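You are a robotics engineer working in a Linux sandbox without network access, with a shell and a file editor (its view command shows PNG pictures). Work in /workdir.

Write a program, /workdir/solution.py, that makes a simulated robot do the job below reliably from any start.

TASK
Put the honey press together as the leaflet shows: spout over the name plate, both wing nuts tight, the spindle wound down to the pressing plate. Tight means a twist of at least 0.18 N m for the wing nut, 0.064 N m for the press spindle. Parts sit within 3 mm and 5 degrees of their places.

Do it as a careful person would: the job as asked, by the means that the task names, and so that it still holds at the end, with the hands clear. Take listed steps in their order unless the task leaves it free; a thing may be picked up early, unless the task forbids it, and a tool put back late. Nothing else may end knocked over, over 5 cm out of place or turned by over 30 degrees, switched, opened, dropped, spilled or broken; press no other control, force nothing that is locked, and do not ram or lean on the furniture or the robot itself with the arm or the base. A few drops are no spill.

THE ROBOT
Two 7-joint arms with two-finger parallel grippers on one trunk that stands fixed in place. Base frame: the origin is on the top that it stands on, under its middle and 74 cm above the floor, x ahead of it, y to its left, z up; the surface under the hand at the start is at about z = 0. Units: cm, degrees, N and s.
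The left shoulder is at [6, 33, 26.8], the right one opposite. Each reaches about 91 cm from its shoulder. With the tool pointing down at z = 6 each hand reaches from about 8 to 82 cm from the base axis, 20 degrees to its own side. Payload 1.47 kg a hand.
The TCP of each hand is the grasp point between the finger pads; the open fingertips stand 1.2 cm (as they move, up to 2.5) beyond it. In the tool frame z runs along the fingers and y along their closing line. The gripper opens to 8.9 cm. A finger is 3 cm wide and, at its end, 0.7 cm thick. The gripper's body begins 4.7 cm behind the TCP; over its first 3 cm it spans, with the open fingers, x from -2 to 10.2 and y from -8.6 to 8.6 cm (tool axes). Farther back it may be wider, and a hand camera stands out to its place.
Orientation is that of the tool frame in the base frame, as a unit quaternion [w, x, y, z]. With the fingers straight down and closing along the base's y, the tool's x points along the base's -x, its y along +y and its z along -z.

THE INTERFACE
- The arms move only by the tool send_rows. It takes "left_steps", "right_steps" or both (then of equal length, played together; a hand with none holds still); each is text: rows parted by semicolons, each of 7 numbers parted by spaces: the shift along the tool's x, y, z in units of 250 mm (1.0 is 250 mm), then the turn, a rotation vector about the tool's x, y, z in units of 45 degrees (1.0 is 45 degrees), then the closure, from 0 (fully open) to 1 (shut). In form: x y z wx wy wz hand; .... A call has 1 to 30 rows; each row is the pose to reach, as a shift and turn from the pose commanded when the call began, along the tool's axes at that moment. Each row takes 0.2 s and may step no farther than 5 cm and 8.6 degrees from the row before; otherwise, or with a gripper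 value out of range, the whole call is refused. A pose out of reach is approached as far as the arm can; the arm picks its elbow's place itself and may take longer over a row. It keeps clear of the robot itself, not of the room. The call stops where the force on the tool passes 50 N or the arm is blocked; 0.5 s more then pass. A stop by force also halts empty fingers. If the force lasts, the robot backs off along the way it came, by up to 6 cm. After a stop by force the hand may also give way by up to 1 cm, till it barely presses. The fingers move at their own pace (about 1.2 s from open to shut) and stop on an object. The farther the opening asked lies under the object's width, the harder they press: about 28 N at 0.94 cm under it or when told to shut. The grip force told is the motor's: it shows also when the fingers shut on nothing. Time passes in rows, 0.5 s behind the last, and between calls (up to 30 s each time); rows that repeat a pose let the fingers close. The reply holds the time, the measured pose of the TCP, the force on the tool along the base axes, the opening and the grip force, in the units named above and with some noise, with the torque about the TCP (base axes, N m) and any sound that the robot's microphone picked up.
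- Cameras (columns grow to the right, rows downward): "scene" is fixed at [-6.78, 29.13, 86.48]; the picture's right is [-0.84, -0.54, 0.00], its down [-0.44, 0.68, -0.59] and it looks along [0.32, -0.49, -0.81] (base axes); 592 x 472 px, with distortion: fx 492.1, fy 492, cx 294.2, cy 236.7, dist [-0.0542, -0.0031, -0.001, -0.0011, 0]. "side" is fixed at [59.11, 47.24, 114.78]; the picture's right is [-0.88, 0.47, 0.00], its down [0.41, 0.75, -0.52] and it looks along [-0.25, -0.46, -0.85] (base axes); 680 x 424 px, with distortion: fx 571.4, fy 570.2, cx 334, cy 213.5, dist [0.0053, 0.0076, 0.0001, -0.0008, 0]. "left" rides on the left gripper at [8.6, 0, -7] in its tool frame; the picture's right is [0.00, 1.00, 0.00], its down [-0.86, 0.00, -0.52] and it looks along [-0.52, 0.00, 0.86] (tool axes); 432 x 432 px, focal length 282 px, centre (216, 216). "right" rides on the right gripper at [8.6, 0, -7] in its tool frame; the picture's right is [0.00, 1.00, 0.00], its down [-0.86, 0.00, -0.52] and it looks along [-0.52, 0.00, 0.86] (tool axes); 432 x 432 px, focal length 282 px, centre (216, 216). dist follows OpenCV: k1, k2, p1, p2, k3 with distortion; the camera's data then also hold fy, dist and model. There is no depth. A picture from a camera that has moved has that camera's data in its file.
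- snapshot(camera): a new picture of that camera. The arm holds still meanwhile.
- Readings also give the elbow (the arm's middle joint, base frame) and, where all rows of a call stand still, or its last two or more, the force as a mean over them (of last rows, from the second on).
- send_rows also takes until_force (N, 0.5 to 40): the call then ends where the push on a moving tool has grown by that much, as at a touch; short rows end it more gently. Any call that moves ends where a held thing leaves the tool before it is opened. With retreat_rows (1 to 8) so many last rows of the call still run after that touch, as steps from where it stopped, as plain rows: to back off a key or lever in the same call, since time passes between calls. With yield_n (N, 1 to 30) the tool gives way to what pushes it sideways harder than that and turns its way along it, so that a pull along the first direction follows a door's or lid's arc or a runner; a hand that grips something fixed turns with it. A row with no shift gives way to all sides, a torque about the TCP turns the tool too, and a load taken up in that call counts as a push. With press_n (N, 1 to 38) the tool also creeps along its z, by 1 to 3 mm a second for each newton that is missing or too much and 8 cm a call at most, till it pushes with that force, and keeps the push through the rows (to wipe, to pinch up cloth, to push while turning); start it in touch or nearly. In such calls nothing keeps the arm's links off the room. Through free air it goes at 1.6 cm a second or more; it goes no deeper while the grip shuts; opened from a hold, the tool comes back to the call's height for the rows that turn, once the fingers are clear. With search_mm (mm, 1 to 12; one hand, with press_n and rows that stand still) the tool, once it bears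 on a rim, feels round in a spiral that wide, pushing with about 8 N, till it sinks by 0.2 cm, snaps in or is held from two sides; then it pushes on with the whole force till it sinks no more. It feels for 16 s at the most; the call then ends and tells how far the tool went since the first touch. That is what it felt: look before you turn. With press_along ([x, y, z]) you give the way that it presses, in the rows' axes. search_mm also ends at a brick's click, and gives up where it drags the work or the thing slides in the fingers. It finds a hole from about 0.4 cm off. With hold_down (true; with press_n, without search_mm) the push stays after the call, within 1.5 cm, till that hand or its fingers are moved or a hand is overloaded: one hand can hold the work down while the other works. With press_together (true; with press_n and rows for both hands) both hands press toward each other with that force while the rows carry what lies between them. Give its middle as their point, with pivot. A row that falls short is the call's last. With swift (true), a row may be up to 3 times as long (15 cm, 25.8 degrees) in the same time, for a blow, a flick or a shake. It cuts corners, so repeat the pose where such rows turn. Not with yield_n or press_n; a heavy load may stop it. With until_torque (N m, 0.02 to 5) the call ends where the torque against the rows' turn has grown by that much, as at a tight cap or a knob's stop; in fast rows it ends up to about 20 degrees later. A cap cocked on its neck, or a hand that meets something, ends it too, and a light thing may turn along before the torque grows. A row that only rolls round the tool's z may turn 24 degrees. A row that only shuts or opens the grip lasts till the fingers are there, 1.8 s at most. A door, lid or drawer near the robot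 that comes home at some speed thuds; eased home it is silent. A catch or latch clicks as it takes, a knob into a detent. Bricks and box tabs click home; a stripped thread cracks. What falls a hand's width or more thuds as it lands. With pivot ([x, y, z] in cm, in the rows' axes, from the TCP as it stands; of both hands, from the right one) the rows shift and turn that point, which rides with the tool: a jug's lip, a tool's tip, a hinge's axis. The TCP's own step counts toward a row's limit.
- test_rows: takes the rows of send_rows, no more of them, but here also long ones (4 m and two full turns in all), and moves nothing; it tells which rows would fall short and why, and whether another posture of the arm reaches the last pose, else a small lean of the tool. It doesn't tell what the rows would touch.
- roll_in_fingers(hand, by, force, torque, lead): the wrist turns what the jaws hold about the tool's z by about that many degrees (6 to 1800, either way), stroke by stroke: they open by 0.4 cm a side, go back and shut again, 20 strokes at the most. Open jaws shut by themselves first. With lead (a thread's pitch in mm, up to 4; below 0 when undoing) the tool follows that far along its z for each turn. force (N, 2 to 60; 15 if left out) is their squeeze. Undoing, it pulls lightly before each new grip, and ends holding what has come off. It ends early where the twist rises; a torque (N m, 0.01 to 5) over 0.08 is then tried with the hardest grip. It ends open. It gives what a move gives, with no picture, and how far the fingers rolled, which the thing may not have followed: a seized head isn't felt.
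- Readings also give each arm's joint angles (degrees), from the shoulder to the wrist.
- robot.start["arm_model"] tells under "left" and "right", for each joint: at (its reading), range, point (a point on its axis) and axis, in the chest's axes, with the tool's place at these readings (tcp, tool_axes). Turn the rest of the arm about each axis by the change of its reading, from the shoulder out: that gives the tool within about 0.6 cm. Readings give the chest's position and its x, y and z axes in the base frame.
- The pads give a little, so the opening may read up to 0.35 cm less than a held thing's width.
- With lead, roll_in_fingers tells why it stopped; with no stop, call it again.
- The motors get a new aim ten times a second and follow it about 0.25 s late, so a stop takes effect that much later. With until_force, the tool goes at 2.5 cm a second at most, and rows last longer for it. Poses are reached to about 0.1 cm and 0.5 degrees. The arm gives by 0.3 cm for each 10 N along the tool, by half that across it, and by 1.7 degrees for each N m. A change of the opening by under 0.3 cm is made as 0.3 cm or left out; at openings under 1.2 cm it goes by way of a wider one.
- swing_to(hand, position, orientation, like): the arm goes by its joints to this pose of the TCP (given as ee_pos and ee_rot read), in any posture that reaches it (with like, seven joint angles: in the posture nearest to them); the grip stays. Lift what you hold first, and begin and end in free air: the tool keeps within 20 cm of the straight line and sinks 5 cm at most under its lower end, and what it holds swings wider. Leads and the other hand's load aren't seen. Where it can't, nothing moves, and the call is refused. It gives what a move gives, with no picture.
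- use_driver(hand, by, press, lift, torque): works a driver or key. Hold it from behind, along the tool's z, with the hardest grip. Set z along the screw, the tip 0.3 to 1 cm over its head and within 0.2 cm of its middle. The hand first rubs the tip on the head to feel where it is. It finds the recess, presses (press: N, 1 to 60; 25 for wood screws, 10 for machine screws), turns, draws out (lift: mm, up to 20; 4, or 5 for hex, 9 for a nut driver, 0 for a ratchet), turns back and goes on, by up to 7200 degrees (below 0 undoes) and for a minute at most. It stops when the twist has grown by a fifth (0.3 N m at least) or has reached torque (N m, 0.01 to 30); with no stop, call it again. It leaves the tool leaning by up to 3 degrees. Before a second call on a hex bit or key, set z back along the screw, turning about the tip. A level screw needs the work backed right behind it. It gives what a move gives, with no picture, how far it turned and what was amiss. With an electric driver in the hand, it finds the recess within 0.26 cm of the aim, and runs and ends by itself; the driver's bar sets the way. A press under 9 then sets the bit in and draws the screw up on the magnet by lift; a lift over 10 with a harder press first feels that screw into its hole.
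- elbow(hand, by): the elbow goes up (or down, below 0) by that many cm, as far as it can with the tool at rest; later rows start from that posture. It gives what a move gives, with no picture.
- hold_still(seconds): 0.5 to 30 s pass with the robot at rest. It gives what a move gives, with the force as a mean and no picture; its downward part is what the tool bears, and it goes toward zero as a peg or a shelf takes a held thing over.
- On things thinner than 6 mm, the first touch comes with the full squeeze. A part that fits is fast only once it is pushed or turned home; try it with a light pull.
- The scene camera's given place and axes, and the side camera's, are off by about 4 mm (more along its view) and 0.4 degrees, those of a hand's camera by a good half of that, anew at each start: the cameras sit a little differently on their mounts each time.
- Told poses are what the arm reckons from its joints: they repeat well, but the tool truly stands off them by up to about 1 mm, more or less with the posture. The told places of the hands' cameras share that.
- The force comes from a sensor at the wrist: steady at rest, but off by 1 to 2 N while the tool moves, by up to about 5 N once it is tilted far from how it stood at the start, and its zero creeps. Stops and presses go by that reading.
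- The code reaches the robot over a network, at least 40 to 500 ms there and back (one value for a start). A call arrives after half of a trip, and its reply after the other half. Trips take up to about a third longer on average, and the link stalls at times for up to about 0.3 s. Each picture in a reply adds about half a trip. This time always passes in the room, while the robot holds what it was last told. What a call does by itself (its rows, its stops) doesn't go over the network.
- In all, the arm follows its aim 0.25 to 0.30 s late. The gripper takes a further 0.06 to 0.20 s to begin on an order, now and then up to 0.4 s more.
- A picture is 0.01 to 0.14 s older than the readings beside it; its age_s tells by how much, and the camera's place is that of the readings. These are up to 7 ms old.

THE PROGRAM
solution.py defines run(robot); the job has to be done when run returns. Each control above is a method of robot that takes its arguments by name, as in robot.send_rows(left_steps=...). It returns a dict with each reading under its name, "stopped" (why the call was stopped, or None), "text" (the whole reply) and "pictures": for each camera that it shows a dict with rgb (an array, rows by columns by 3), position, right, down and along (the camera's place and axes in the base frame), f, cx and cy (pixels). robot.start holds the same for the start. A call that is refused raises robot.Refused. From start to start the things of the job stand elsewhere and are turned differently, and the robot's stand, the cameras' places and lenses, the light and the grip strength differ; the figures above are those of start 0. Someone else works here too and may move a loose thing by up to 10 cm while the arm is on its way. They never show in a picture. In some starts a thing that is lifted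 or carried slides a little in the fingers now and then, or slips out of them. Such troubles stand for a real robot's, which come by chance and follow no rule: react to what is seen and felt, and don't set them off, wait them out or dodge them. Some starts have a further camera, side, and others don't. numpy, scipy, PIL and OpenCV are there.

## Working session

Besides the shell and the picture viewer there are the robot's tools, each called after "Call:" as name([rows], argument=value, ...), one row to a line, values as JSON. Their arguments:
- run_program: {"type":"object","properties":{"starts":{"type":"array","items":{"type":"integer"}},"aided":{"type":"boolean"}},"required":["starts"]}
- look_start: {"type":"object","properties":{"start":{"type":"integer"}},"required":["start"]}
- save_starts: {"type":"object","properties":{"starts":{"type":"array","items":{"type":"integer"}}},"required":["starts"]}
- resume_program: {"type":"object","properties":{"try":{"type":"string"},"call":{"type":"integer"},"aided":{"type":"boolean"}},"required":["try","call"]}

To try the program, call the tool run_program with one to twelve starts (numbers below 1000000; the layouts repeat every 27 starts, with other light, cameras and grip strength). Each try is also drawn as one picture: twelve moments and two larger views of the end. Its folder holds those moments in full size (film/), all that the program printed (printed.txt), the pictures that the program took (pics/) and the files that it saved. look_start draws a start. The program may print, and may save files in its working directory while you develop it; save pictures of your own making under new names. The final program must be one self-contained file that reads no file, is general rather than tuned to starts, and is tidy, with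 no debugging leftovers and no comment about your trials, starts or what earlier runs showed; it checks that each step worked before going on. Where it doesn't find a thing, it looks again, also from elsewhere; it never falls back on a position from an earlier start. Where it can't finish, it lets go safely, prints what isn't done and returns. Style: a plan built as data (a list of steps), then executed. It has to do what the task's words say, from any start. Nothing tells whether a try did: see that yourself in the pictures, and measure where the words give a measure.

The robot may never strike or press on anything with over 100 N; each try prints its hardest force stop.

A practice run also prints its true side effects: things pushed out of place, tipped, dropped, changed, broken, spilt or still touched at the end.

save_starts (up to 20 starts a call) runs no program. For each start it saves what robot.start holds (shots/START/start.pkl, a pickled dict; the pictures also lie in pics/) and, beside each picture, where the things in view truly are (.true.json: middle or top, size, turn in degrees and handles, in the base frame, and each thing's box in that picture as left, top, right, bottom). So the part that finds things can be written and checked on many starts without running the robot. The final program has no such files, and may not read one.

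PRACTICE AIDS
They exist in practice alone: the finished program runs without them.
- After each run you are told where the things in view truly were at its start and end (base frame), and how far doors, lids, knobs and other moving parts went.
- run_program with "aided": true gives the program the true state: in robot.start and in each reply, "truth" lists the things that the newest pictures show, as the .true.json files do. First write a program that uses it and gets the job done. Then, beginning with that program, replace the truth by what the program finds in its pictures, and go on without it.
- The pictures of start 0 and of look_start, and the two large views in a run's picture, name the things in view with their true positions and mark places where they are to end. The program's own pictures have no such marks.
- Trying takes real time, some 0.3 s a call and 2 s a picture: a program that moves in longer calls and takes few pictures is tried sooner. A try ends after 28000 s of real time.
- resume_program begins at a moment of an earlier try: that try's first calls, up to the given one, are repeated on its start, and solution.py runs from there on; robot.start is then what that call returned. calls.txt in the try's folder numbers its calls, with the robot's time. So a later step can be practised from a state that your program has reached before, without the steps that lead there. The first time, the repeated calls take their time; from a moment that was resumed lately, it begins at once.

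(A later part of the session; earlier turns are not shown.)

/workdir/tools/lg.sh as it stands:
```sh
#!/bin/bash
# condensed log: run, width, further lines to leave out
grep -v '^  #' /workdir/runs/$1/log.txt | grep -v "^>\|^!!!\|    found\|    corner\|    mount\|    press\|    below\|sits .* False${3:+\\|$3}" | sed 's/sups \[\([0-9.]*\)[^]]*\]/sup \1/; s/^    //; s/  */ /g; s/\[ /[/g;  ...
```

```bash
cd /workdir && cat dev/tip.py && cat src/80_job.py
```

```text
# ---- development: leaves the nuts tipped on their wings on purpose
def tip_nut(job, name):
    for _ in range(3):
        job.scout.inspect(name); T = job.poses[name]
        if lean(T) > 118: return
        if lean(T) < 25: grips, attitudes = upright_grips('nut') + rough_grips('nut', T), [turn('x', a) for a in (70, -70, 62, -62)]
        else: grips, attitudes = righting_grips('nut', T) + rough_grips('nut', T), [turn('x', math.copysign(a, T[2, 1])) for a in (127, 122)]
        spots = [(g, c - 0.1 * np.linalg.norm(g[:3, 3] - T[:3, 3])) for g, c in job.free_spots(name, attitudes)]
        e = job.errand_to_spot(name, grips, spots)
        log('TOSS', name, bool(e))
        if not e: return
        job.run_errand(name, e)
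PLAN[1:] = [Step('tip', tip_nut, (name,), 2, False) for name in NUTS] + [Step('look', lambda job: job.scout.survey(), (), 1, False)] \
    + [Step('start ' + name, Job.mount, (name,), 5, False) for name in NUTS]


# ---------------------------------------------------------------------------- the work

@dataclass
class Thread:
    pitch: float
    end: float          # the height of the part when it is wound down
    twist: float        # N m to which it is tightened
    period: float       # the turn after which it offers the same grip
    grip: Grip


@dataclass
class Seat:
    """A part's place in the frame's axes; for a threaded part, the place where the thread takes."""
    at: np.ndarray
    yaws: tuple         # the turns that it may have there
    entry: float        # how far above its place it first meets the press
    below: str = None   # the part that it fits into, if that is not the frame
    play: float = 0.0   # how far it may be set off that part's middle, toward the frame's
    thread: Thread = None

    def place(self, poses, yaw):
        """The place in the base frame, given the poses of the frame and of what is on it."""
        T = poses['frame'] @ self.at
        off = (apply(poses[self.below], np.array([0, 0, self.entry])) - T[:3, 3])[:2] if self.below else np.zeros(2)
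        off *= max(0, 1 - self.play / (np.linalg.norm(off) + 1e-6))
        return standing(*T[:2, 3] + off, T[2, 3], heading(T) + yaw)

    def holds(self, T, slack=1.0):
        """Whether a part at the pose T, in the frame's axes, sits in this place or on its thread."""
        if self.thread:
            head = apply(T, np.array([0, 0, self.thread.grip.at[2, 3] - 1.5]))
            return math.dist(head[:2], self.at[:2, 3]) < 0.9 and self.thread.end - 0.5 < T[2, 3] < self.at[2, 3] + 0.4 and lean(T) < 12
        x, y, z = (T[:3, 3] - self.at[:3, 3]) / slack
        turned = 0 if self.yaws == ANY else min(abs(wrap(heading(T) - yaw)) for yaw in self.yaws)
        return math.hypot(x, y) < 0.27 and -0.4 < z < 0.25 and lean(T) < 3.5 * slack and turned < 3 * slack


ANY = tuple(range(0, 360, 30))
NUT = Thread(0.125, SHOULDER + BAR_TOP, 0.26, 180, Grip(pinch((0, 0, 1.9), 90, 0, 0.45, 0.33), 0.33, 5.4))
SCREW = Thread(0.6, BASE_TOP + PAN_FLOOR + COMB_TOP + PLATE_TOP, 0.14, 60, Grip(pinch((0, 0, 8.4), 30, 0, 1.0, 4.7), 4.7, 6.6))
SEATS = {
    'pan': Seat(shift(z=BASE_TOP), (180,), 0.5),
    'basket': Seat(shift(z=BASE_TOP + PAN_FLOOR), ANY, 0.7, 'pan', 0.11),
    'plate': Seat(shift(z=BASE_TOP + PAN_FLOOR + COMB_TOP), ANY, 2.8, 'basket', 0.08),
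    'bar': Seat(shift(z=SHOULDER), (90, -90), 2.5),
    'nut 1': Seat(shift(0, -POST, STUD_TOP - 0.2), ANY, 0.2, thread=NUT),
    'nut 2': Seat(shift(0, POST, STUD_TOP - 0.2), ANY, 0.2, thread=NUT),
    'spindle': Seat(shift(z=SHOULDER + BUSH_TOP - 0.6), ANY, 0.6, 'bar', thread=SCREW),
}
HOVER = 0.5         # the gap at which a part is lined up
FIRST_TURN = 45     # a threaded part is turned by so much before it is let go
EASY, AWKWARD, HOPELESS = 5, 16, 60     # what the errands cost that bring a part to its seat
SNUG = 0.06         # N m from which on a thread is turned in small steps


@dataclass
class Errand:
    """An arm's routes to a grip on a part. With stages, the part passes these poses to another
    place on the table; without, it goes to its seat."""
    arm: Arm
    grip: Grip
    routes: list
    cost: float
    stages: tuple = ()
    sequel: float = 0.0     # what the errands will cost that have to follow it

    @property
    def total(self):
        return self.cost + self.sequel


class Job:
    """The steps of the work. Each raises a Setback unless it sees or feels that it has worked."""

    def __init__(self, robot):
        self.bench = Bench()
        self.mover = Mover(robot, self.bench)
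        self.scout, self.poses = Scout(self.mover), self.bench.poses
        self.missed = []    # the errands that have failed since the last one that worked
        self.upset = False  # whether a step has failed since the table was last looked over

    def prepare(self):
        for arm in self.mover.arms:
            arm.move(shift(z=max(0, 38 - arm.tool[2, 3])) @ arm.tool)
        self.scout.survey()
        self.scout.name_plate()

    # ---- choosing what to do with a part

    def ways_on(self, name, load):
        """The routes that bring a held part down to its seat."""
        seat = SEATS[name]
        place = seat.place(self.poses, 0)
        stages = [(seat.entry + HOVER, 0), (0, 0)] + [(0, -FIRST_TURN), (11, -FIRST_TURN)] * bool(seat.thread)
        return [Route([place @ standing(0, 0, z, yaw + more) @ inverse(load) for z, more in stages], 0, yaw) for yaw in seat.yaws]

    def picks(self, arm, name, grips, goals, slants):
        """The arm's routes to those of the grips that leave the hand room at one of the goals; best first.

        The slants are the sideways offsets from which the hand may come down.
        """
        def misses(grip):
            return sum(errand.arm is arm and apart(errand.grip.at, grip.at)[1] < 15 for errand in self.missed)

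        T, found = self.scout.pose_of(name), []
        grips = [replace(grip, cost=grip.cost + 3 * misses(grip)) for grip in grips if misses(grip) < 2]
        rise = lifted(T, bulk(kind_of(name)), self.bench.travel_height()) @ inverse(T)
        for opening in sorted({grip.opening for grip in grips}):
            group = sorted((grip for grip in grips if grip.opening == opening), key=lambda grip: grip.cost)
            openings = opening, min(grip.width for grip in group)
            gaps = self.mover.room(arm, [opening]).route_gap(
                [[shift(z=4) @ grip.entry(T), grip.entry(T), T @ grip.at] for grip in group], 1)
            room, routes, taken = self.mover.room(arm, openings, [name]), [], set()
            for k in np.argsort([grip.cost for grip in group] + crowding(gaps)):
                grip = group[k]
                if gaps[k] >= 0 and grip.at[:3, :3].tobytes() not in taken:
                    gap = room.hand_gap(np.array(goals) @ grip.at).max()
                    if gap >= 0:
                        taken.add(grip.at[:3, :3].tobytes())
                        routes += [Route([top @ grip.entry(T), grip.entry(T), T @ grip.at, top @ T @ grip.at],
                                         grip.cost + crowding(gap) + rank / 2, grip)
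                                   for rank, top in enumerate(shift(*slant) @ rise for slant in slants)]
            found += self.mover.plan(arm, routes, openings, [name])
        return sorted(found, key=lambda route: route.cost)

    def errand(self, name, grips, goals, complete, slants=((0, 0),)):
        """The best errand with one of the grips, if any. complete(arm, grip, picks) plans on from one grip's picks."""
        for arm in self.mover.arms if goals else ():
            picks, found = self.picks(arm, name, grips, goals, slants), []
            for grip in list(dict.fromkeys(pick.choice for pick in picks))[:8]:
                own = [pick for pick in picks if pick.choice is grip]
                if all(own[0].cost + 1.5 < errand.cost for errand in found):
                    found += filter(None, [complete(arm, grip, own)])
            if found:
                return min(found, key=lambda errand: errand.cost)
        return None

    def errand_to_seat(self, name, grips):
        def complete(arm, grip, picks):
            load = inverse(grip.at)
            puts = self.mover.plan(arm, self.ways_on(name, load), (grip.opening, grip.width), [name], (name, load, picks[0].posture))
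            return puts and Errand(arm, grip, picks, picks[0].cost + puts[0].cost)

        return self.errand(name, grips, [SEATS[name].place(self.poses, yaw) for yaw in SEATS[name].yaws], complete)

    def errand_to_spot(self, name, grips, spots):
        """The part is lifted no higher than it needs to be, and carried in a straight line."""
        T, carries = self.poses[name], []
        needed = min(0.5, self.bench.part_gap(name, shift(z=20) @ T) - 0.1)     # less only at a wall
        for lift in (2.5, 6, 12, 20):
            ways = [(shift(z=lift) @ T, shift(z=lift + max(0, T[2, 3] - goal[2, 3])) @ goal, goal) for goal, _ in spots]
            gaps = self.bench.part_gap(name, sampled([way[:2] for way in ways], 2, 30), table=True).min(1)
            carries += [(way, cost + lift / 3) for way, (_, cost), gap in zip(ways, spots, gaps) if gap > needed]

        def complete(arm, grip, picks):
            room = self.mover.room(arm, (grip.opening, grip.width), [name])
            gaps = room.hand_gap(np.array([way for way, _ in carries]).reshape(-1, 4, 4) @ grip.at).reshape(-1, 3).min(1)
            costs = [cost + grip.cost for _, cost in carries] + crowding(gaps)
            away = grip.at @ shift(z=-grip.back)
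            routes = [Route([*picks[0].corners[2:5], *(np.array(way) @ grip.at), way[-1] @ away, shift(z=16) @ way[-1] @ away],
                            cost + grip.cost, way) for way, cost in (carries[k] for k in np.argsort(costs) if gaps[k] >= 0)]
            routes = self.mover.plan(arm, routes[:60] + routes[60::len(routes) // 100 + 1], (grip.opening, grip.width), [name])
            return routes and Errand(arm, grip, [route for route in routes if route.choice is routes[0].choice],
                                     routes[0].cost, routes[0].choice, EASY)

        outward = min((T[:2, 3] - foot for foot in self.scout.feet), key=np.linalg.norm)
        slants = [(0, 0), 8 * unit(outward)] if np.linalg.norm(outward) < 18 else [(0, 0)]
        return self.errand(name, grips, [goal for goal, _ in spots] if carries else [], complete, slants)

    def free_spots(self, name, attitudes):
        """Poses on the table for a part, with costs: better if they are near, in the open and of an earlier attitude."""
        T, steps = self.poses[name], np.arange(-42, 43, 3)
        here = middle_of(kind_of(name), T)
        places = np.array([(here[0] + x, here[1] + y, 1.0) for x in steps for y in steps if 15 < here[0] + x < 53 and here[1] + y < 26])
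        room = np.min([solid.distance(places) for solid in self.bench.solids([name])[1:] + self.scout.robot], 0)
        costs = np.linalg.norm(places - here, axis=1) / 6 + np.maximum(10 - room, 0) * 0.6 \
            + np.maximum(self.bench.corner[1] + 18 - places[:, 1], 0) / 5
        best, spots = [], []
        for k in np.argsort(costs):
            if len(best) < 9 and all(math.dist(places[k], places[j]) > 4 + len(best) / 2 for j in best):
                best.append(k)
        for rank, attitude in enumerate(attitudes):
            attitude = turn('z', heading(T) - heading(attitude)) @ pose(axes=attitude[:3, :3])
            corners = np.concatenate([solid.corners for solid in shape_of(name, attitude)])
            attitude = shift(*-corners.mean(0)[:2], -corners[:, 2].min()) @ attitude
            spots += [(standing(*places[k, :2], 0, yaw) @ attitude, costs[k] + 0.3 * rank + abs(yaw) / 90)
                      for k in best for yaw in range(-120, 121, 30)]
        gaps = self.bench.part_gap(name, np.array([goal for goal, _ in spots]))
        return [spot for spot, gap in zip(spots, gaps) if gap > 1]

    def awkwardness(self, name, T):
        """A quick guess at the cost of taking a part again that is left lying at T, with the press built up."""
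        grips = righting_grips(kind_of(name), T) if 55 < lean(T) < OVERTURNED else []
        if not grips:
            return 0
        room = self.mover.room(self.mover.arms[0], [grips[0].opening], [name])
        room.solids.append(box((-6, 6), (-10, 10), (0, 18), at=self.poses['frame']))
        gaps = room.route_gap([[shift(z=16) @ T @ grip.at, T @ grip.at] for grip in grips], 4)
        return min([10] + [grip.cost + crowding(gap) for grip, gap in zip(grips, gaps) if gap >= 0])

    @contextlib.contextmanager
    def built_up(self, name, T):
        """Supposes for a while that a part is at T and that the parts before it are on the press."""
        now = dict(self.poses)
        for part in itertools.takewhile(lambda part: part != name, SEATS):
            self.poses[part] = SEATS[part].place(self.poses, SEATS[part].yaws[0])
        self.poses[name] = T
        try:
            yield
        finally:
            self.poses.update(now)

    def errand_onward(self, name):
        """An errand that brings a part to its seat or, if it must stand for that, sets it upright."""
        kind, T = kind_of(name), self.poses[name]
        if lean(T) < 25:
            return self.errand_to_seat(name, upright_grips(kind))
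        if kind == 'spindle' and lean(T) < OVERTURNED:
            return self.errand_to_seat(name, righting_grips(kind, T))
        return self.errand_to_spot(name, righting_grips(kind, T), self.free_spots(name, toppling(kind, T)))

    def cost_from(self, name, T):
        """What it will cost to bring a part from the pose T to the built-up press."""
        if lean(T) > 25 and not righting_grips(kind_of(name), T):
            return AWKWARD - 1
        with self.built_up(name, T):
            errand = self.errand_onward(name)
        return errand.total if errand else HOPELESS

    def errand_aside(self, name):
        """An errand that brings a part out into the open, to where it is easy to go on with it."""
        kind, T, found = kind_of(name), self.poses[name], []
        for grips, attitudes in shifts(kind, T):
            spots = [(goal, cost + max(self.awkwardness(name, rest) for rest in resting(kind, goal)))
                     for goal, cost in self.free_spots(name, attitudes) if apart(T, goal)[0] > 4 or apart(T, goal)[1] > 25]
            for _ in range(5):
                errand = self.errand_to_spot(name, grips, spots)
                if not errand:
                    break
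                tried = errand.stages[-1]
                found.append(replace(errand, sequel=max(self.cost_from(name, rest) for rest in resting(kind, tried))))
                if found[-1].sequel < AWKWARD:
                    break
                spots = [(goal, cost + found[-1].sequel / 6 * (apart(tried, goal)[0] < 8) * (1 + 2 * (apart(tried, goal)[1] < 50)))
                         for goal, cost in spots]
            if any(errand.sequel < HOPELESS for errand in found):
                break
        return min(found, key=lambda errand: errand.total, default=None)

    def next_errand(self, name):
        return self.errand_onward(name) or self.errand_aside(name)

    def thoroughly(self, search, name):
        """Searches for an errand; if there is none, once more with many more postures."""
        errand = search(name)
        if not errand:
            self.mover.effort = THOROUGH
            errand = search(name)
        self.mover.effort = QUICK
        return errand

    # ---- taking and putting down

    def above(self, name, grip):
        """The tool pose with the fingertips just over a part, on the way to a grip."""
        T = self.poses[name]
        top = max(solid.corners[:, 2].max() for solid in shape_of(name, T))
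        tips = apply(grip.entry(T), finger_spheres(grip.opening)[:, :3])[:, 2].min()
        return shift(z=top + 1.5 - tips) @ grip.entry(T)

    def lower(self, arm, goal):
        if arm.feel(goal) > 0.3:
            raise Setback(f'something is in the way of the {arm.side} hand')

    def clasp(self, arm, name, grip):
        arm.open(0)
        arm.rest()
        if not grip.holds(arm.opening):
            raise Setback(f'the fingers did not close on the {kind_of(name)}')

    def take(self, name, errand):
        arm, grip, routes = errand.arm, errand.grip, errand.routes
        if arm not in self.scout.calibrated:
            self.scout.calibrate(arm)
            routes = [replace(route, straight=False) for route in routes]
        arm.open(grip.opening)
        self.mover.start(arm, routes)
        for close in (False, True):
            view, points = arm.picture(), apply(self.poses[name], bulk(kind_of(name))[:, :3])
            if close or view.sees(points, self.bench.things([name])).mean() > 0.7:
                self.scout.refit(name, [view], (0.3, 0.3, 0.06, 0.3, 0.3, 3))
            self.lower(arm, self.above(name, grip))
        arm.move(self.above(name, grip), exact=True)
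        self.lower(arm, grip.entry(self.poses[name]))
        if grip.beside:
            self.lower(arm, self.poses[name] @ grip.at)
        self.clasp(arm, name, grip)
        arm.held, arm.load, arm.grip = name, inverse(grip.at), grip

    def let_go(self, arm):
        self.poses[arm.held], arm.held = arm.tool @ arm.load, None
        arm.open(arm.grip.opening)
        if arm.grip.back:
            arm.move(arm.aim @ shift(z=-arm.grip.back), step=1)
        self.mover.rise(arm)

    def set_down(self, arm, goal):
        """Lowers the held part to its pose on the table, by feel, and lets it go."""
        goal = goal @ inverse(arm.load)
        if arm.feel(shift(z=1) @ goal) < 0.3:
            arm.feel(shift(z=-0.5) @ goal, 0.1, 3)
        self.let_go(arm)

    def run_errand(self, name, errand):
        self.missed.append(errand)
        self.take(name, errand)
        if errand.stages:
            for stage in errand.stages[:-1]:
                errand.arm.move(stage @ errand.grip.at, step=2)
            self.set_down(errand.arm, errand.stages[-1])
        else:
            self.put_on(errand.arm)
        self.missed.clear()

    def clear_way(self, name):
        """Moves a small part aside now if the built-up press would leave it harder to take."""
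        for _ in range(3):
            self.scout.inspect(name)
            with self.built_up(name, self.poses[name]):
                later = self.next_errand(name)
            now = (not later or later.total > AWKWARD) and self.thoroughly(self.errand_aside, name)
            if not now or later and later.total + 6 * later.grip.rough < max(0.8 * now.total, now.sequel + 4):
                return
            self.run_errand(name, now)

    # ---- putting parts on the press

    def line_up(self, arm, yaw):
        """Brings the held part just over its place, going by pictures that show them both."""
        seat = SEATS[arm.held]
        for _ in range(5):
            view = arm.picture()
            self.scout.in_hand(arm, view)
            place = seat.place(self.scout.see_press([view], 0.12, seat.below), yaw)
            hover = shift(z=seat.entry + HOVER) @ place
            distance, angle = apart(hover, arm.tool @ arm.load)
            if distance > 2:
                self.lower(arm, shift(z=1) @ hover @ inverse(arm.load))
            arm.move(hover @ inverse(arm.load), step=0.5, exact=True)
            if distance < 0.25 and angle < 1.5:
                break
        return place

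    def press(self, arm, force, unloaded):
        """The options for a call that presses straight down; unloaded is the reading in free air."""
        return {'press_n': float(np.clip(force + unloaded[2], 1, 15)), 'press_along': (-arm.tool[2, :3]).tolist()}

    def insert(self, arm, place, search):
        """Lowers the lined-up part; tells whether it went home, or for a thread, whether it holds."""
        seat, hover, unloaded = SEATS[arm.held], arm.tool, arm.reading('force')

        def height():
            return (arm.tool @ arm.load)[2, 3] - place[2, 3]

        def sink():
            arm.feel(shift(z=-0.4 - height()) @ arm.tool, 0.07 if seat.thread else 0.14, 4)

        sink()
        if search and (seat.thread or height() > 0.25):
            arm.send([np.zeros(6)] * 2, search_mm=4, **self.press(arm, 6, unloaded))
            sink()
        if seat.thread:
            arm.orbit((arm.tool @ arm.load)[:3, 3], FIRST_TURN, 0, 5, **self.press(arm, 5, unloaded))
            arm.rest()
            home = height() < 0.3 and arm.feel(shift(z=0.8) @ arm.tool, 0.07, 4) > 0.35
        else:
            home = height() < 0.25
        if not home:
            arm.feel(shift(z=hover[2, 3] - arm.tool[2, 3]) @ arm.tool, 0.2, 8)
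            arm.move(hover)
        return home

    def put_on(self, arm):
        name = arm.held
        self.mover.rise(arm)
        self.scout.in_hand(arm, arm.picture())
        yaw = self.mover.go(arm, self.ways_on(name, arm.load), (arm.opening, arm.grip.opening)).choice
        self.scout.offered[name] = SEATS[name].place(self.poses, yaw)
        if not any(self.insert(arm, self.line_up(arm, yaw), search) for search in (False, True, True)):
            raise Setback(f'the {kind_of(name)} does not go into its place')
        self.let_go(arm)
        self.scout.offered[name] = self.poses[name]

    def sits(self, name):
        """Looks at a part from two sides, and tells whether it sits in its place."""
        seat = SEATS[name]
        self.scout.mounted.discard(name)
        views = self.scout.inspect(name)
        if apart(self.poses['frame'] @ seat.at, self.poses[name])[0] > 4:
            self.scout.offered.pop(name, None)
            return False
        self.scout.offered[name] = self.poses[name]
        frame = self.scout.see_press(views, 0.3)['frame']
        self.scout.move_press(frame)
        T = inverse(frame) @ self.poses[name]
        if seat.holds(T):
            level = standing(*seat.at[:2, 3], T[2, 3], heading(T)) if seat.thread else levelled(T, seat.at[2, 3])
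            self.poses[name] = self.poses['frame'] @ level
            self.scout.mounted.add(name)
            del self.scout.offered[name]
        return seat.holds(T)

    def mount(self, name):
        """Brings a part to its place, or starts it on its thread; by way of the table if need be."""
        for tries in itertools.count():
            if self.sits(name):
                return
            errand = tries < 5 and self.thoroughly(self.next_errand, name)
            if not errand:
                raise Setback(f'there is no way to get the {kind_of(name)} to its place')
            self.run_errand(name, errand)

    # ---- threads

    def reach_round(self, name):
        """Brings a hand over a threaded part and finds its axis from both ends of a stroke.

        Gives the arm and the part's heading at which a stroke ends.
        """
        thread, T = SEATS[name].thread, self.poses[name]
        grip, (x, y, z) = thread.grip, T[:3, 3]
        routes = [Route([standing(x, y, height, yaw - turned) @ grip.at
                         for height, turned in ((z, 0), (z, 95), (thread.end, 190))], 0, yaw - 185) for yaw in ANY]
        arm = self.mover.arms[0]
        arm.open(grip.opening)
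        route = self.mover.go(arm, routes, (grip.opening, grip.width), [name])
        self.lower(arm, shift(z=2.5) @ route.corners[2])
        views = [arm.picture()]
        arm.roll(180)
        views.append(arm.picture())
        T = self.scout.refit(name, views, (0.2, 0.2, 0.1, 0.3, 0.3, 10))
        ahead = 185 - (route.choice + 185 - heading(T)) % thread.period
        self.poses[name] = standing(*T[:3, 3], route.choice + ahead)
        arm.roll(5 - ahead)
        arm.move(shift(z=2) @ self.poses[name] @ grip.at, exact=True)
        self.lower(arm, self.poses[name] @ grip.at)
        return arm, route.choice

    def screw_down(self, name):
        """Turns a started part stroke by stroke, and in small steps where its twist has begun to rise."""
        thread, (arm, last) = SEATS[name].thread, self.reach_round(name)
        grip, small_steps = thread.grip, 2

        def ahead():
            return wrap(heading(self.poses[name]) - last - 90) + 90

        def screw(angle, **options):
            before, T = heading(arm.tool), self.poses[name]
            reply = arm.orbit(T[:3, 3], angle, thread.pitch, **options)
            turned = wrap(before - heading(arm.tool) - 90) + 90
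            self.poses[name] = self.scout.offered[name] = shift(z=-thread.pitch * turned / 360) @ T @ turn('z', -turned)
            return reply

        while self.poses[name][2, 3] > thread.end - 0.35:
            arm.move(self.poses[name] @ grip.at, exact=True)
            arm.rest()
            free = arm.reading('ft_torque')[2]
            self.clasp(arm, name, grip)
            for _ in range(70):
                if ahead() <= 3:
                    break
                if small_steps:
                    screw(3)
                    arm.rest()
                    twist = arm.reading('ft_torque')[2] - free
                    if twist >= thread.twist:
                        arm.open(grip.opening)
                        return self.mover.rise(arm)
                    small_steps -= twist < SNUG
                elif screw(ahead(), until_torque=SNUG)['stopped']:
                    small_steps = 8
            arm.open(grip.opening)
            arm.roll(-180)
            self.poses[name] = self.poses[name] @ turn('z', 180)
        raise Setback(f'the {kind_of(name)} does not get tight')

    def wind(self, name):
        """Winds a started part down until it is tight, and looks whether it is all the way down."""
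        if name not in self.scout.mounted:
            self.mount(name)
        self.scout.mounted.discard(name)
        self.scout.offered[name] = self.poses[name]
        self.screw_down(name)
        if not self.sits(name) or self.poses[name][2, 3] > SEATS[name].thread.end + 0.25:
            raise Setback(f'the {kind_of(name)} is not wound down')

    def review(self):
        """Looks whether all parts are still in their places."""
        _, views = self.scout.close_views('plate', 32)
        frame = self.scout.see_press(views, 0.3)['frame']
        for name, seat in SEATS.items():
            fit = fit_pose(views, SHAPES[kind_of(name)], self.poses[name], (0.1, 0.1, 0.1, 0.3, 0.3, 2), (8, 4, 2),
                           self.scout.hiders(views, [name]))
            if fit.count > FEW and (fit.support < FIRM or not seat.holds(inverse(frame) @ fit.pose, 1.6)):
                raise Setback(f'the {kind_of(name)} has left its place')

    # ---- setbacks

    def put_back(self, arm):
        """Sets the held part down where it came from, or on a free spot, or else straight below."""
        name, T = arm.held, self.poses[arm.held]
        back = [(T, -3 if name == 'spindle' and lean(T) < 25 else 5)] if T[2, 3] < 1.5 else []
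        routes = [Route([goal @ inverse(arm.load)], cost, goal) for goal, cost in back + self.free_spots(name, [T])]
        try:
            goal = self.mover.go(arm, routes, (arm.opening, arm.grip.opening)).choice
        except NoRoom:
            T = arm.tool @ arm.load
            goal = shift(z=-min(solid.corners[:, 2].min() for solid in shape_of(name, T))) @ T
        self.scout.offered.pop(name, None)
        self.set_down(arm, goal)

    def clear_hands(self):
        """Puts down what is held, opens the fingers and lifts the hands."""
        for arm in self.mover.arms:
            arm.rest(1.5)
            if arm.opening < 0.15:
                arm.held = None
            if arm.held:
                self.put_back(arm)
            if arm.reading('grasp_force') > 5:
                arm.open(np.clip(arm.opening + 1, 2.6, WIDEST))
            self.mover.rise(arm)

    def recover(self):
        self.clear_hands()
        if 'frame' in self.poses:
            self.scout.survey()
        self.upset = False
```

```bash
cd /workdir && cat src/90_plan.py src/50_arm.py src/65_move.py
```

```text
# ---------------------------------------------------------------------------- the plan

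@dataclass
class Step:
    title: str
    action: object
    parts: tuple = ()
    attempts: int = 10
    needed: bool = True


PLAN = [
    Step('find the press and its parts', Job.prepare),
    Step('see that the first wing nut stays within reach', Job.clear_way, ('nut 1',), 6, False),
    Step('see that the second wing nut stays within reach', Job.clear_way, ('nut 2',), 6, False),
    Step('see that the spindle stays within reach', Job.clear_way, ('spindle',), 6, False),
    Step('set the drip pan in the frame, spout over the name plate', Job.mount, ('pan',)),
    Step('stand the basket in the pan', Job.mount, ('basket',)),
    Step('lay the pressing plate in the basket', Job.mount, ('plate',)),
    Step('put the cross bar on the posts', Job.mount, ('bar',)),
    Step('start the first wing nut', Job.mount, ('nut 1',)),
    Step('tighten the first wing nut', Job.wind, ('nut 1',)),
    Step('start the second wing nut', Job.mount, ('nut 2',)),
    Step('tighten the second wing nut', Job.wind, ('nut 2',)),
    Step('start the spindle in the bar', Job.mount, ('spindle',)),
    Step('wind the spindle down to the plate', Job.wind, ('spindle',)),
    Step('look the press over', Job.review),
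]


def carry_out(job, step):
    """Tries a step until it has worked; tells whether the work can go on."""
    for _ in range(step.attempts):
        try:
            if job.upset:
                job.recover()
            step.action(job, *step.parts)
            return True
        except Exception as setback:
            job.upset = True
            print(f'{step.title}: {setback}')
    return not step.needed


def run(robot):
    job = Job(robot)
    left = list(itertools.dropwhile(lambda step: carry_out(job, step), PLAN))
        job.clear_hands()
    print('Not done: ' + '; '.join(step.title for step in left) if left else 'The honey press is assembled.')

# ---------------------------------------------------------------------------- driving the arms

class Arm:
    """One arm with its gripper and camera."""

    def __init__(self, robot, side, readings):
        self.robot, self.side, self.readings = robot, side, readings
        self.chain = Chain(robot.start['arm_model'][side], np.array(robot.start['chest position']))
        self.closure = 1 - self.reading('gripper_width') / WIDEST
        self.mount = np.zeros(6)            # how the camera truly sits, against what is told
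        self.hues = np.zeros((len(HUES) - 1,) * 2)
        self.held, self.load = None, None   # the part in the fingers, and its pose in the tool's frame
        self.grip = None
        self.aim = self.tool                # the pose last commanded, from which the rows count

    def reading(self, name):
        return np.array(self.readings[f'{self.side}_{name}'], float)

    @property
    def tool(self):
        w, x, y, z = self.reading('ee_rot')
        return pose(self.reading('ee_pos'), Rotation.from_quat([x, y, z, w]).as_matrix())

    @property
    def joints(self):
        return self.reading('joint angles')

    @property
    def opening(self):
        return float(self.reading('gripper_width'))

    def call(self, control, **arguments):
        try:
            reply = getattr(self.robot, control)(**arguments)
        except self.robot.Refused as refusal:
            raise Setback(f'{control} was refused: {refusal}') from None
        self.readings.update(reply)
        return reply

    def unhindered(self, reply):
        if reply['stopped']:
            raise Setback(f'the {self.side} arm was {reply["stopped"].split(";")[0]}')

    def send(self, rows, **options):
        """Sends rows, each a shift and a rotation vector along the tool's axes."""
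        text = '; '.join(' '.join(f'{v:.5f}' for v in [*(row[:3] / 25), *(row[3:] / 45), np.clip(self.closure, 0, 1)])
                         for row in rows)
        aim = self.aim @ nudge(rows[-1])
        reply = self.call('send_rows', **{f'{self.side}_steps': text}, **options)
        distance, angle = apart(aim, self.tool)
        as_told = distance < 0.2 and angle < 1 and not reply['stopped'] and 'press_n' not in options
        self.aim = aim @ nudge(0.3 * difference(aim, self.tool)) if as_told else self.tool
        return reply

    def glide(self, goal, step=3.0, **options):
        """Moves straight toward the goal; gives the last reply, which may tell of a stop."""
        while True:
            move = difference(self.aim, goal)
            count = max(1, math.ceil(max(np.linalg.norm(move[:3]) / step, np.linalg.norm(move[3:]) / 8)))
            rows = [move * k / count for k in range(1, min(count, 30) + 1)]
            aim = self.aim @ nudge(rows[-1])
            reply = self.send(rows, **options)
            if count <= 30 or reply['stopped'] or apart(self.tool, aim)[0] > 1 or apart(self.tool, aim)[1] > 3:
                return reply

    def move(self, goal, step=3.0, exact=False):
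        """Moves straight to the goal, and with exact corrects what is left over."""
        for _ in range(3):
            self.unhindered(self.glide(goal, step))
            distance, angle = apart(self.tool, goal)
            if distance < (0.07 if exact else 0.3) and angle < (0.3 if exact else 1.2):
                return
        if distance > 0.3 or angle > 1.2:
            raise Setback(f'the {self.side} arm fell short')

    def feel(self, goal, step=1.0, force=6):
        """Moves straight toward the goal until it touches something; gives the way that is left."""
        self.glide(goal, step, until_force=force)
        return apart(self.tool, goal)[0]

    def orbit(self, middle, angle, pitch, step=8, **options):
        """Turns the tool clockwise about the vertical through a point, sinking as on a thread."""
        tool, count = self.aim, math.ceil(angle / step)
        rows = []
        for part in np.arange(1, count + 1) / count * angle:
            goal = standing(*middle[:2], -pitch * part / 360, -part) @ shift(*-middle[:2]) @ tool
            rows.append(np.r_[difference(tool, goal)[:3], -part * tool[2, :3]])
        return self.send(rows, **options)

    def roll(self, angle):
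        count = max(1, math.ceil(abs(angle) / 20))
        self.unhindered(self.send([np.r_[np.zeros(5), angle * k / count] for k in range(1, count + 1)]))

    def swing(self, posture, splits=6):
        """Goes by the joints to a posture; tells whether the arm took that posture.

        It goes in pieces so short that the tool keeps near a straight line and that neither the elbow
        nor the wrist sinks much more than the tool, for else the robot picks another posture.
        """
        start = self.joints
        frames = self.chain.frames(np.linspace(start, posture, 21))
        path, heights = frames[:, 7, :3, 3], frames[:, [3, 5], 2, 3]
        chord = np.linspace(path[0], path[-1], 21)
        reply = None
        if np.linalg.norm(path - chord, axis=1).max() < 14 and path[:, 2].min() > chord[:, 2].min() - 3 \
                and np.max(heights[0] - heights) < 4.5 + max(0, path[0, 2] - path[-1, 2]) \
                and np.all(np.abs(posture - start) < [90, 90, 90, 90, 150, 150, 150]):
            x, y, z, w = Rotation.from_matrix(frames[-1, 7, :3, :3]).as_quat()
            with contextlib.suppress(Setback):
                reply = self.call('swing_to', hand=self.side, position=path[-1].tolist(),
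                                  orientation=[w, x, y, z], like=posture.tolist())
        if reply is None:
            return splits > 0 and all(self.swing(q, splits - 1) for q in ((start + posture) / 2, posture))
        self.aim = self.tool
        self.unhindered(reply)
        return np.abs(self.joints - posture).max() < 12

    def open(self, width):
        self.closure = 1 - width / WIDEST
        self.send([np.zeros(6)])

    def rest(self, seconds=0.5):
        self.call('hold_still', seconds=seconds)

    def picture(self):
        self.rest()
        return View(self.call('snapshot', camera=self.side)['pictures'][self.side], self)

# ---------------------------------------------------------------------------- moving about

PARKED = {'left': np.array([-10.0, -20, 0, 95, 0, 105, 0]), 'right': np.array([-8.0, -50, 8, 95, 0, 105, 0])}
NEAREST_CORNER = (64.0, -47.0)
QUICK, THOROUGH = 800, 4000     # efforts for the search of postures


class NoRoom(Setback):
    """The arm cannot get there and keep clear of the room."""


def kind_of(name):
    return name.split()[0]


def shape_of(name, T):
    return placed(SHAPES[kind_of(name)], T)


def lifted(T, spheres, height):
    """A pose raised, if need be, until the spheres that ride with it are above a height."""
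    return shift(z=max(0, height - np.min(apply(T, spheres[:, :3])[:, 2] - spheres[:, 3]))) @ T


class Bench:
    """What is known of the room: the table's corner between two walls, the things and the clutter.

    Until it has been seen, the walls are taken to be as near as the arms allow, and the back of
    the table to be full of tall things.
    """

    def __init__(self):
        self.corner = np.array(NEAREST_CORNER)
        self.clutter = [box((45, 200), (-200, 200), (0, 28))]
        self.poses = {}

    def things(self, without=()):
        return self.clutter + [solid for name, T in self.poses.items() if name not in without for solid in shape_of(name, T)]

    def travel_height(self):
        """The height above which the hand and its load clear the press."""
        return 3 + max([STUD_TOP + 1.2] + [solid.corners[:, 2].max() for name, T in self.poses.items()
                                           if name != 'leaflet' for solid in shape_of(name, T)])

    def solids(self, without=(), floor=0):
        x, y = self.corner
        return [box((-40, 200), (-200, 200), (-50, floor)), box((x, 300), (-300, 300), (0, 300)),
                box((-300, 300), (-300, y), (0, 300))] + self.things(without)

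    def part_gap(self, name, poses, table=False):
        """How far a part stays from all else, in each of an array of poses."""
        spheres = bulk(kind_of(name))
        gaps = room_gap(carried(poses.reshape(-1, 4, 4), spheres), spheres[:, 3], self.solids([name])[not table:])
        return gaps.reshape(poses.shape[:-2])


class Mover:
    """Takes one arm at a time to where it is needed, while the other is parked.

    The hand travels high, and goes straight down to its work and straight up from it.
    """

    def __init__(self, robot, bench):
        readings = dict(robot.start)
        self.bench, self.effort = bench, QUICK
        self.arms = [Arm(robot, side, readings) for side in ('right', 'left')]

    def other(self, arm):
        return self.arms[1 - self.arms.index(arm)]

    def rest_of_robot(self, arm, posture):
        other = self.other(arm)
        return np.concatenate([beads(*piece) for piece in MAST]
                              + [other.chain.column, other.chain.body(posture, WIDEST) + [0, 0, 0, 2.5]])

    def room(self, arm, openings, without=()):
        """The room for work. A part may turn a little in the fingers, and use up half of the hand's margin."""
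        return Room(self.bench.solids([*without, arm.held]), self.rest_of_robot(arm, PARKED[self.other(arm).side]),
                    openings, HAND_MARGIN / (2 if arm.held else 1))

    def travel(self, arm, held, load, openings=None, parked=True):
        """The room for travel with a part at the pose load in the hand."""
        spheres = bulk(kind_of(held)) if held else np.zeros((0, 4))
        spheres[:, :3] = apply(load if held else np.eye(4), spheres[:, :3])
        other = self.other(arm)
        return Room(self.bench.solids([held], floor=10), self.rest_of_robot(arm, PARKED[other.side] if parked else other.joints),
                    openings or (arm.opening,), TRAVEL_MARGIN, spheres)

    def rise(self, arm):
        up = lifted(arm.tool, self.travel(arm, arm.held, arm.load).hand, self.bench.travel_height())
        if apart(arm.tool, up)[0] > 0.5:
            arm.unhindered(arm.glide(up, step=2))

    def swing(self, arm, posture, room):
        for tilt in (20, 70, 70) if arm.held else (180, 180):
            way = arm.chain.way(arm.joints, posture, room, tilt)
            if way and all(arm.swing(q) for q in way):
                return
        raise NoRoom(f'there is no clear way for the {arm.side} arm')

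    def park(self, arm):
        if np.abs(arm.joints - PARKED[arm.side]).max() > 12:
            self.rise(arm)
            self.swing(arm, PARKED[arm.side], self.travel(arm, arm.held, arm.load, parked=False))

    def plan(self, arm, routes, openings=None, without=(), carrying=None):
        """The routes that this arm can run, best first. Each gains two corners at the height for
        travel: one well clear of the walls, and one straight above its beginning.

        With carrying, a (part, load, posture), the plan is for a later moment.
        """
        if not routes:
            return []
        if carrying is None:
            self.rise(arm)
        held, load, posture = carrying or (arm.held, arm.load, arm.joints)
        travel, height = self.travel(arm, held, load, openings), self.bench.travel_height()
        tops = np.array([lifted(route.corners[0], travel.hand, height) for route in routes])
        entries = np.array([shift(-x, y) @ tops for x in (0, 2) for y in (0, 2)])
        first = np.argmax([travel.hand_gap(tools) >= 0 for tools in entries], 0)
        routes = [Route([entries[first[k], k], tops[k], *route.corners], route.cost, route.choice)
                  for k, route in enumerate(routes)]
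        routes = solve(arm.chain, posture, routes, self.room(arm, openings or (arm.opening,), without), travel, self.effort)
        return [route for route in routes if not held or route.straight or route.posture[5] * posture[5] > 0]

    def start(self, arm, routes):
        """Brings the arm above the beginning of the first planned route that it can get to."""
        self.park(self.other(arm))
        tried, before = [], arm.joints
        for route in routes:
            if len(tried) < 6 and all(np.abs(route.posture - posture).max() > 25 for posture in tried):
                tried.append(route.posture)
                with contextlib.suppress(NoRoom):
                    if route.straight and np.abs(arm.joints - before).max() < 3:
                        arm.move(route.corners[0])
                    else:
                        self.swing(arm, route.posture, self.travel(arm, arm.held, arm.load))
                    arm.move(route.corners[1])
                    return route
        raise NoRoom(f'the {arm.side} arm has no room')

    def go(self, arm, routes, openings=None, without=()):
        return self.start(arm, self.plan(arm, routes, openings, without))

    def look(self, arm, point, distances, tilts, azimuths, spots=None, without=()):
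        """Takes a picture of a point. The choices are dicts of value: cost; spots should be in sight."""
        routes = []
        for (distance, a), (tilt, b), (azimuth, c) in itertools.product(distances.items(), tilts.items(), azimuths.items()):
            tool = viewpoint(point, azimuth, tilt, distance)
            hidden = 0 if spots is None else np.mean(concealed((tool @ CAMERA)[:3, 3], spots, self.bench.things(without)))
            routes.append(Route([tool], a + b + c + 8 * hidden))
        arm.move(self.go(arm, routes).corners[-1], step=2)
        return arm.picture()


def viewpoint(point, azimuth, tilt, distance):
    """The tool pose that shows a point a little above the picture's middle, clear of the fingers."""
    sight = np.array([-math.sin(math.radians(24)), 0, math.cos(math.radians(24))])
    return shift(*point) @ turn('z', azimuth + 180) @ DOWN @ turn('y', tilt) @ shift(*-(CAMERA[:3, 3] + distance * sight))


def around(azimuth):
    """Azimuths to choose from, with their costs."""
    return {azimuth + aside: abs(aside) / 25 for aside in (0, 30, -30, 60, -60)}
```

```bash
cd /workdir && ls runs/042_start353 | head; ls runs/042_start353/pics | wc -l; tools/lg.sh 042_start353 200 | head -30; grep -n "survey\|basket" runs/042_start353/log.txt | head -20; cat runs/042_start353/printed.txt | tail -30
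```

```text
calls.txt
film
film.png
log.txt
pics
printed.txt
s0009_survey.pkl
s0015_survey.pkl
s0020_survey.pkl
s0025_survey.pkl
206
inspected nut 1 [37.88 -29.85 0.91] h145.2 l90.1 r1 sup 0.61 n163 err[0.01 0.05 0.01] dh0.2
errand nut 1 604 spot right tilt 0 w1.2 q [-4. -29. 8. 141. 4. 67. 37.] lift 2 to [38.13 -29.48 1.44] h145.2 l127.0 r0
TOSS nut 1 True
refit nut 1 [37.86 -29.81 0.91] h145.3 l90.1 r1 sup 0.69 n46 d[0.03 -0. 0.03 0. 0.12 0.] err[-0.01 0.09 0.01] dh0.3
refit nut 1 [37.85 -29.89 0.89] h145.4 l90.0 r1 sup 0.65 n71 d[-0.03 -0.02 -0.07 -0.01 0.04 -0.07] err[-0.02 0.01 -0.01] dh0.4
inspected nut 1 [38.19 -29.52 1.42] h144.9 l124.9 r0 sup 0.59 n163 err[0.01 0.02 -0.01] dh-0.1
inspected nut 2 [47.13 -32.17 0.95] h-130.5 l91.2 r0 sup 0.60 n141 err[0. -0.04 0.05] dh0.5
errand nut 2 606 spot right tilt 0 w1.2 q [0. -12. 1. 128. 0. 64. -48.] lift 2 to [46.47 -32.1 1.44] h-160.5 l127.0 r0
TOSS nut 2 True
refit nut 2 [47.14 -32.18 0.94] h-131.1 l91.2 r0 sup 0.69 n56 d[0. -0. -0.02 0.01 -0.59 -0.] err[0.01 -0.06 0.04] dh-0.1
refit nut 2 [47.13 -32.18 0.95] h-130.9 l91.2 r0 sup 0.63 n74 d[0. 0.01 0.01 -0.06 0.2 0.01] err[0. -0.05 0.05] dh0.1
inspected nut 2 [46.42 -32.07 1.41] h-160.5 l125.0 r1 sup 0.59 n166 err[-0.09 -0.03 -0.03] dh-0.5
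inspected nut 1 [38.21 -29.53 1.44] h145.2 l125.0 r1 sup 0.58 n170 err[0.03 0.01 0.01] dh0.2
errand nut 1 104 spot right tilt 30 w2.2 q [-90. -44. 78. 114. 26. 105. -37.] lift 2 to [38.23 -29.49 0.89] h145.2 l88.0 r0
refit nut 1 [38.21 -29.51 1.49] h144.8 l125.0 r1 sup 0.62 n105 d[0.01 0.05 -0.01 -0.01 -0.34 0.25] err[0.03 0.03 0.06] dh-0.2
inspected nut 1 [38.57 -29.58 0.86] h145.7 l90.0 r18 sup 0.62 n164 err[-0.02 0.03 -0.04] dh-0.3
errand nut 1 3 spot none
errand nut 1 3 spot none
errand nut 1 3 spot right tilt 11 w4.0 q [-71. -43. 59. 130. 38. 89. -85.] lift 2 to [38.39 -29. 0.89] h115.7 l90.0 r18
errand nut 1 3 spot none
errand nut 1 3 spot right tilt 11 w4.0 q [-72. -43. 60. 130. 38. 89. -85.] lift 2 to [48.65 -41.44 0.89] h-154.3 l90.0 r18
errand nut 1 3 spot none
errand nut 1 3 spot right tilt 15 w4.0 q [-20. -15. 25. 128. 5. 81. -55.] lift 12 to [15.17 -17.53 0.89] h175.7 l90.0 r18
errand nut 1 3 spot left tilt 11 w4.0 q [97. -2. -30. 117. 9. 70. 150.] lift 2 to [24.23 10.2 0.44] h175.7 l30.0
refit nut 1 [38.56 -29.55 0.86] h146.1 l89.9 r18 sup 0.63 n56 d[0.02 -0. 0.02 0.07 0.34 -0.] err[-0.03 0.06 -0.04] dh0.1
refit nut 1 [38.52 -29.57 0.9] h146.5 l89.8 r18 sup 0.65 n94 d[0.03 0.03 -0.03 0.04 0.36 0.02] err[-0.06 0.05 0.] dh0.5
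inspected nut 1 [14.53 -18.96 0.76] h155.4 l0.3 sup 0.41 n133 err[-1.27 -0.76 -4.44] dh6.4
errand nut 1 16 seat right tilt 30 w4.0 q [11. -46. 40. 144. 14. 102. 149.]
refit nut 1 [14.43 -19.27 0.76] h155.3 l0.3 sup 0.52 n64 d[-0.04 0.33 -0. -0.02 -0. -0.13] err[-1.37 -1.07 -4.44] dh6.3
!! mount: something is in the way of the right hand
3:>>> survey []
54:    found basket [ 14.38 -20.61   0.01] h0.0 l0.2 sup 0.53 n606
170:>>> survey []
208:    found basket [ 74.5  -40.73   4.31] h175.8 l90.2 r-0 sup 0.64 n35
338:>>>> survey []
370:    found basket [ 14.35 -20.63   0.01] h-0.0 l0.0 sup 0.55 n313
505:>>>> survey []
540:    found basket [ 14.38 -20.61   0.  ] h-0.0 l0.1 sup 0.53 n367
646:>>>> survey []
682:    found basket [ 74.87 -39.72   4.32] h179.2 l90.1 r-0 sup 0.73 n38
700:>>>> survey []
732:    found basket [ 14.35 -20.64   0.02] h0.0 l0.1 sup 0.52 n373
750:>>>> survey []
785:    found basket [ 14.37 -20.62   0.01] h-0.0 l0.1 sup 0.53 n353
803:>>>> survey []
835:    found basket [ 14.38 -20.63   0.  ] h0.0 l0.1 sup 0.53 n348
start nut 1: something is in the way of the right hand
start nut 1: the right arm was stopped in row 10 (right hand): the held thing left the tool
start nut 2: the left arm fell short
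start nut 2: the nut is not in sight
start nut 2: the nut is not in sight
start nut 2: the nut is not in sight
start nut 2: the nut is not in sight
The honey press is assembled.
calls 678 cpu 169
```

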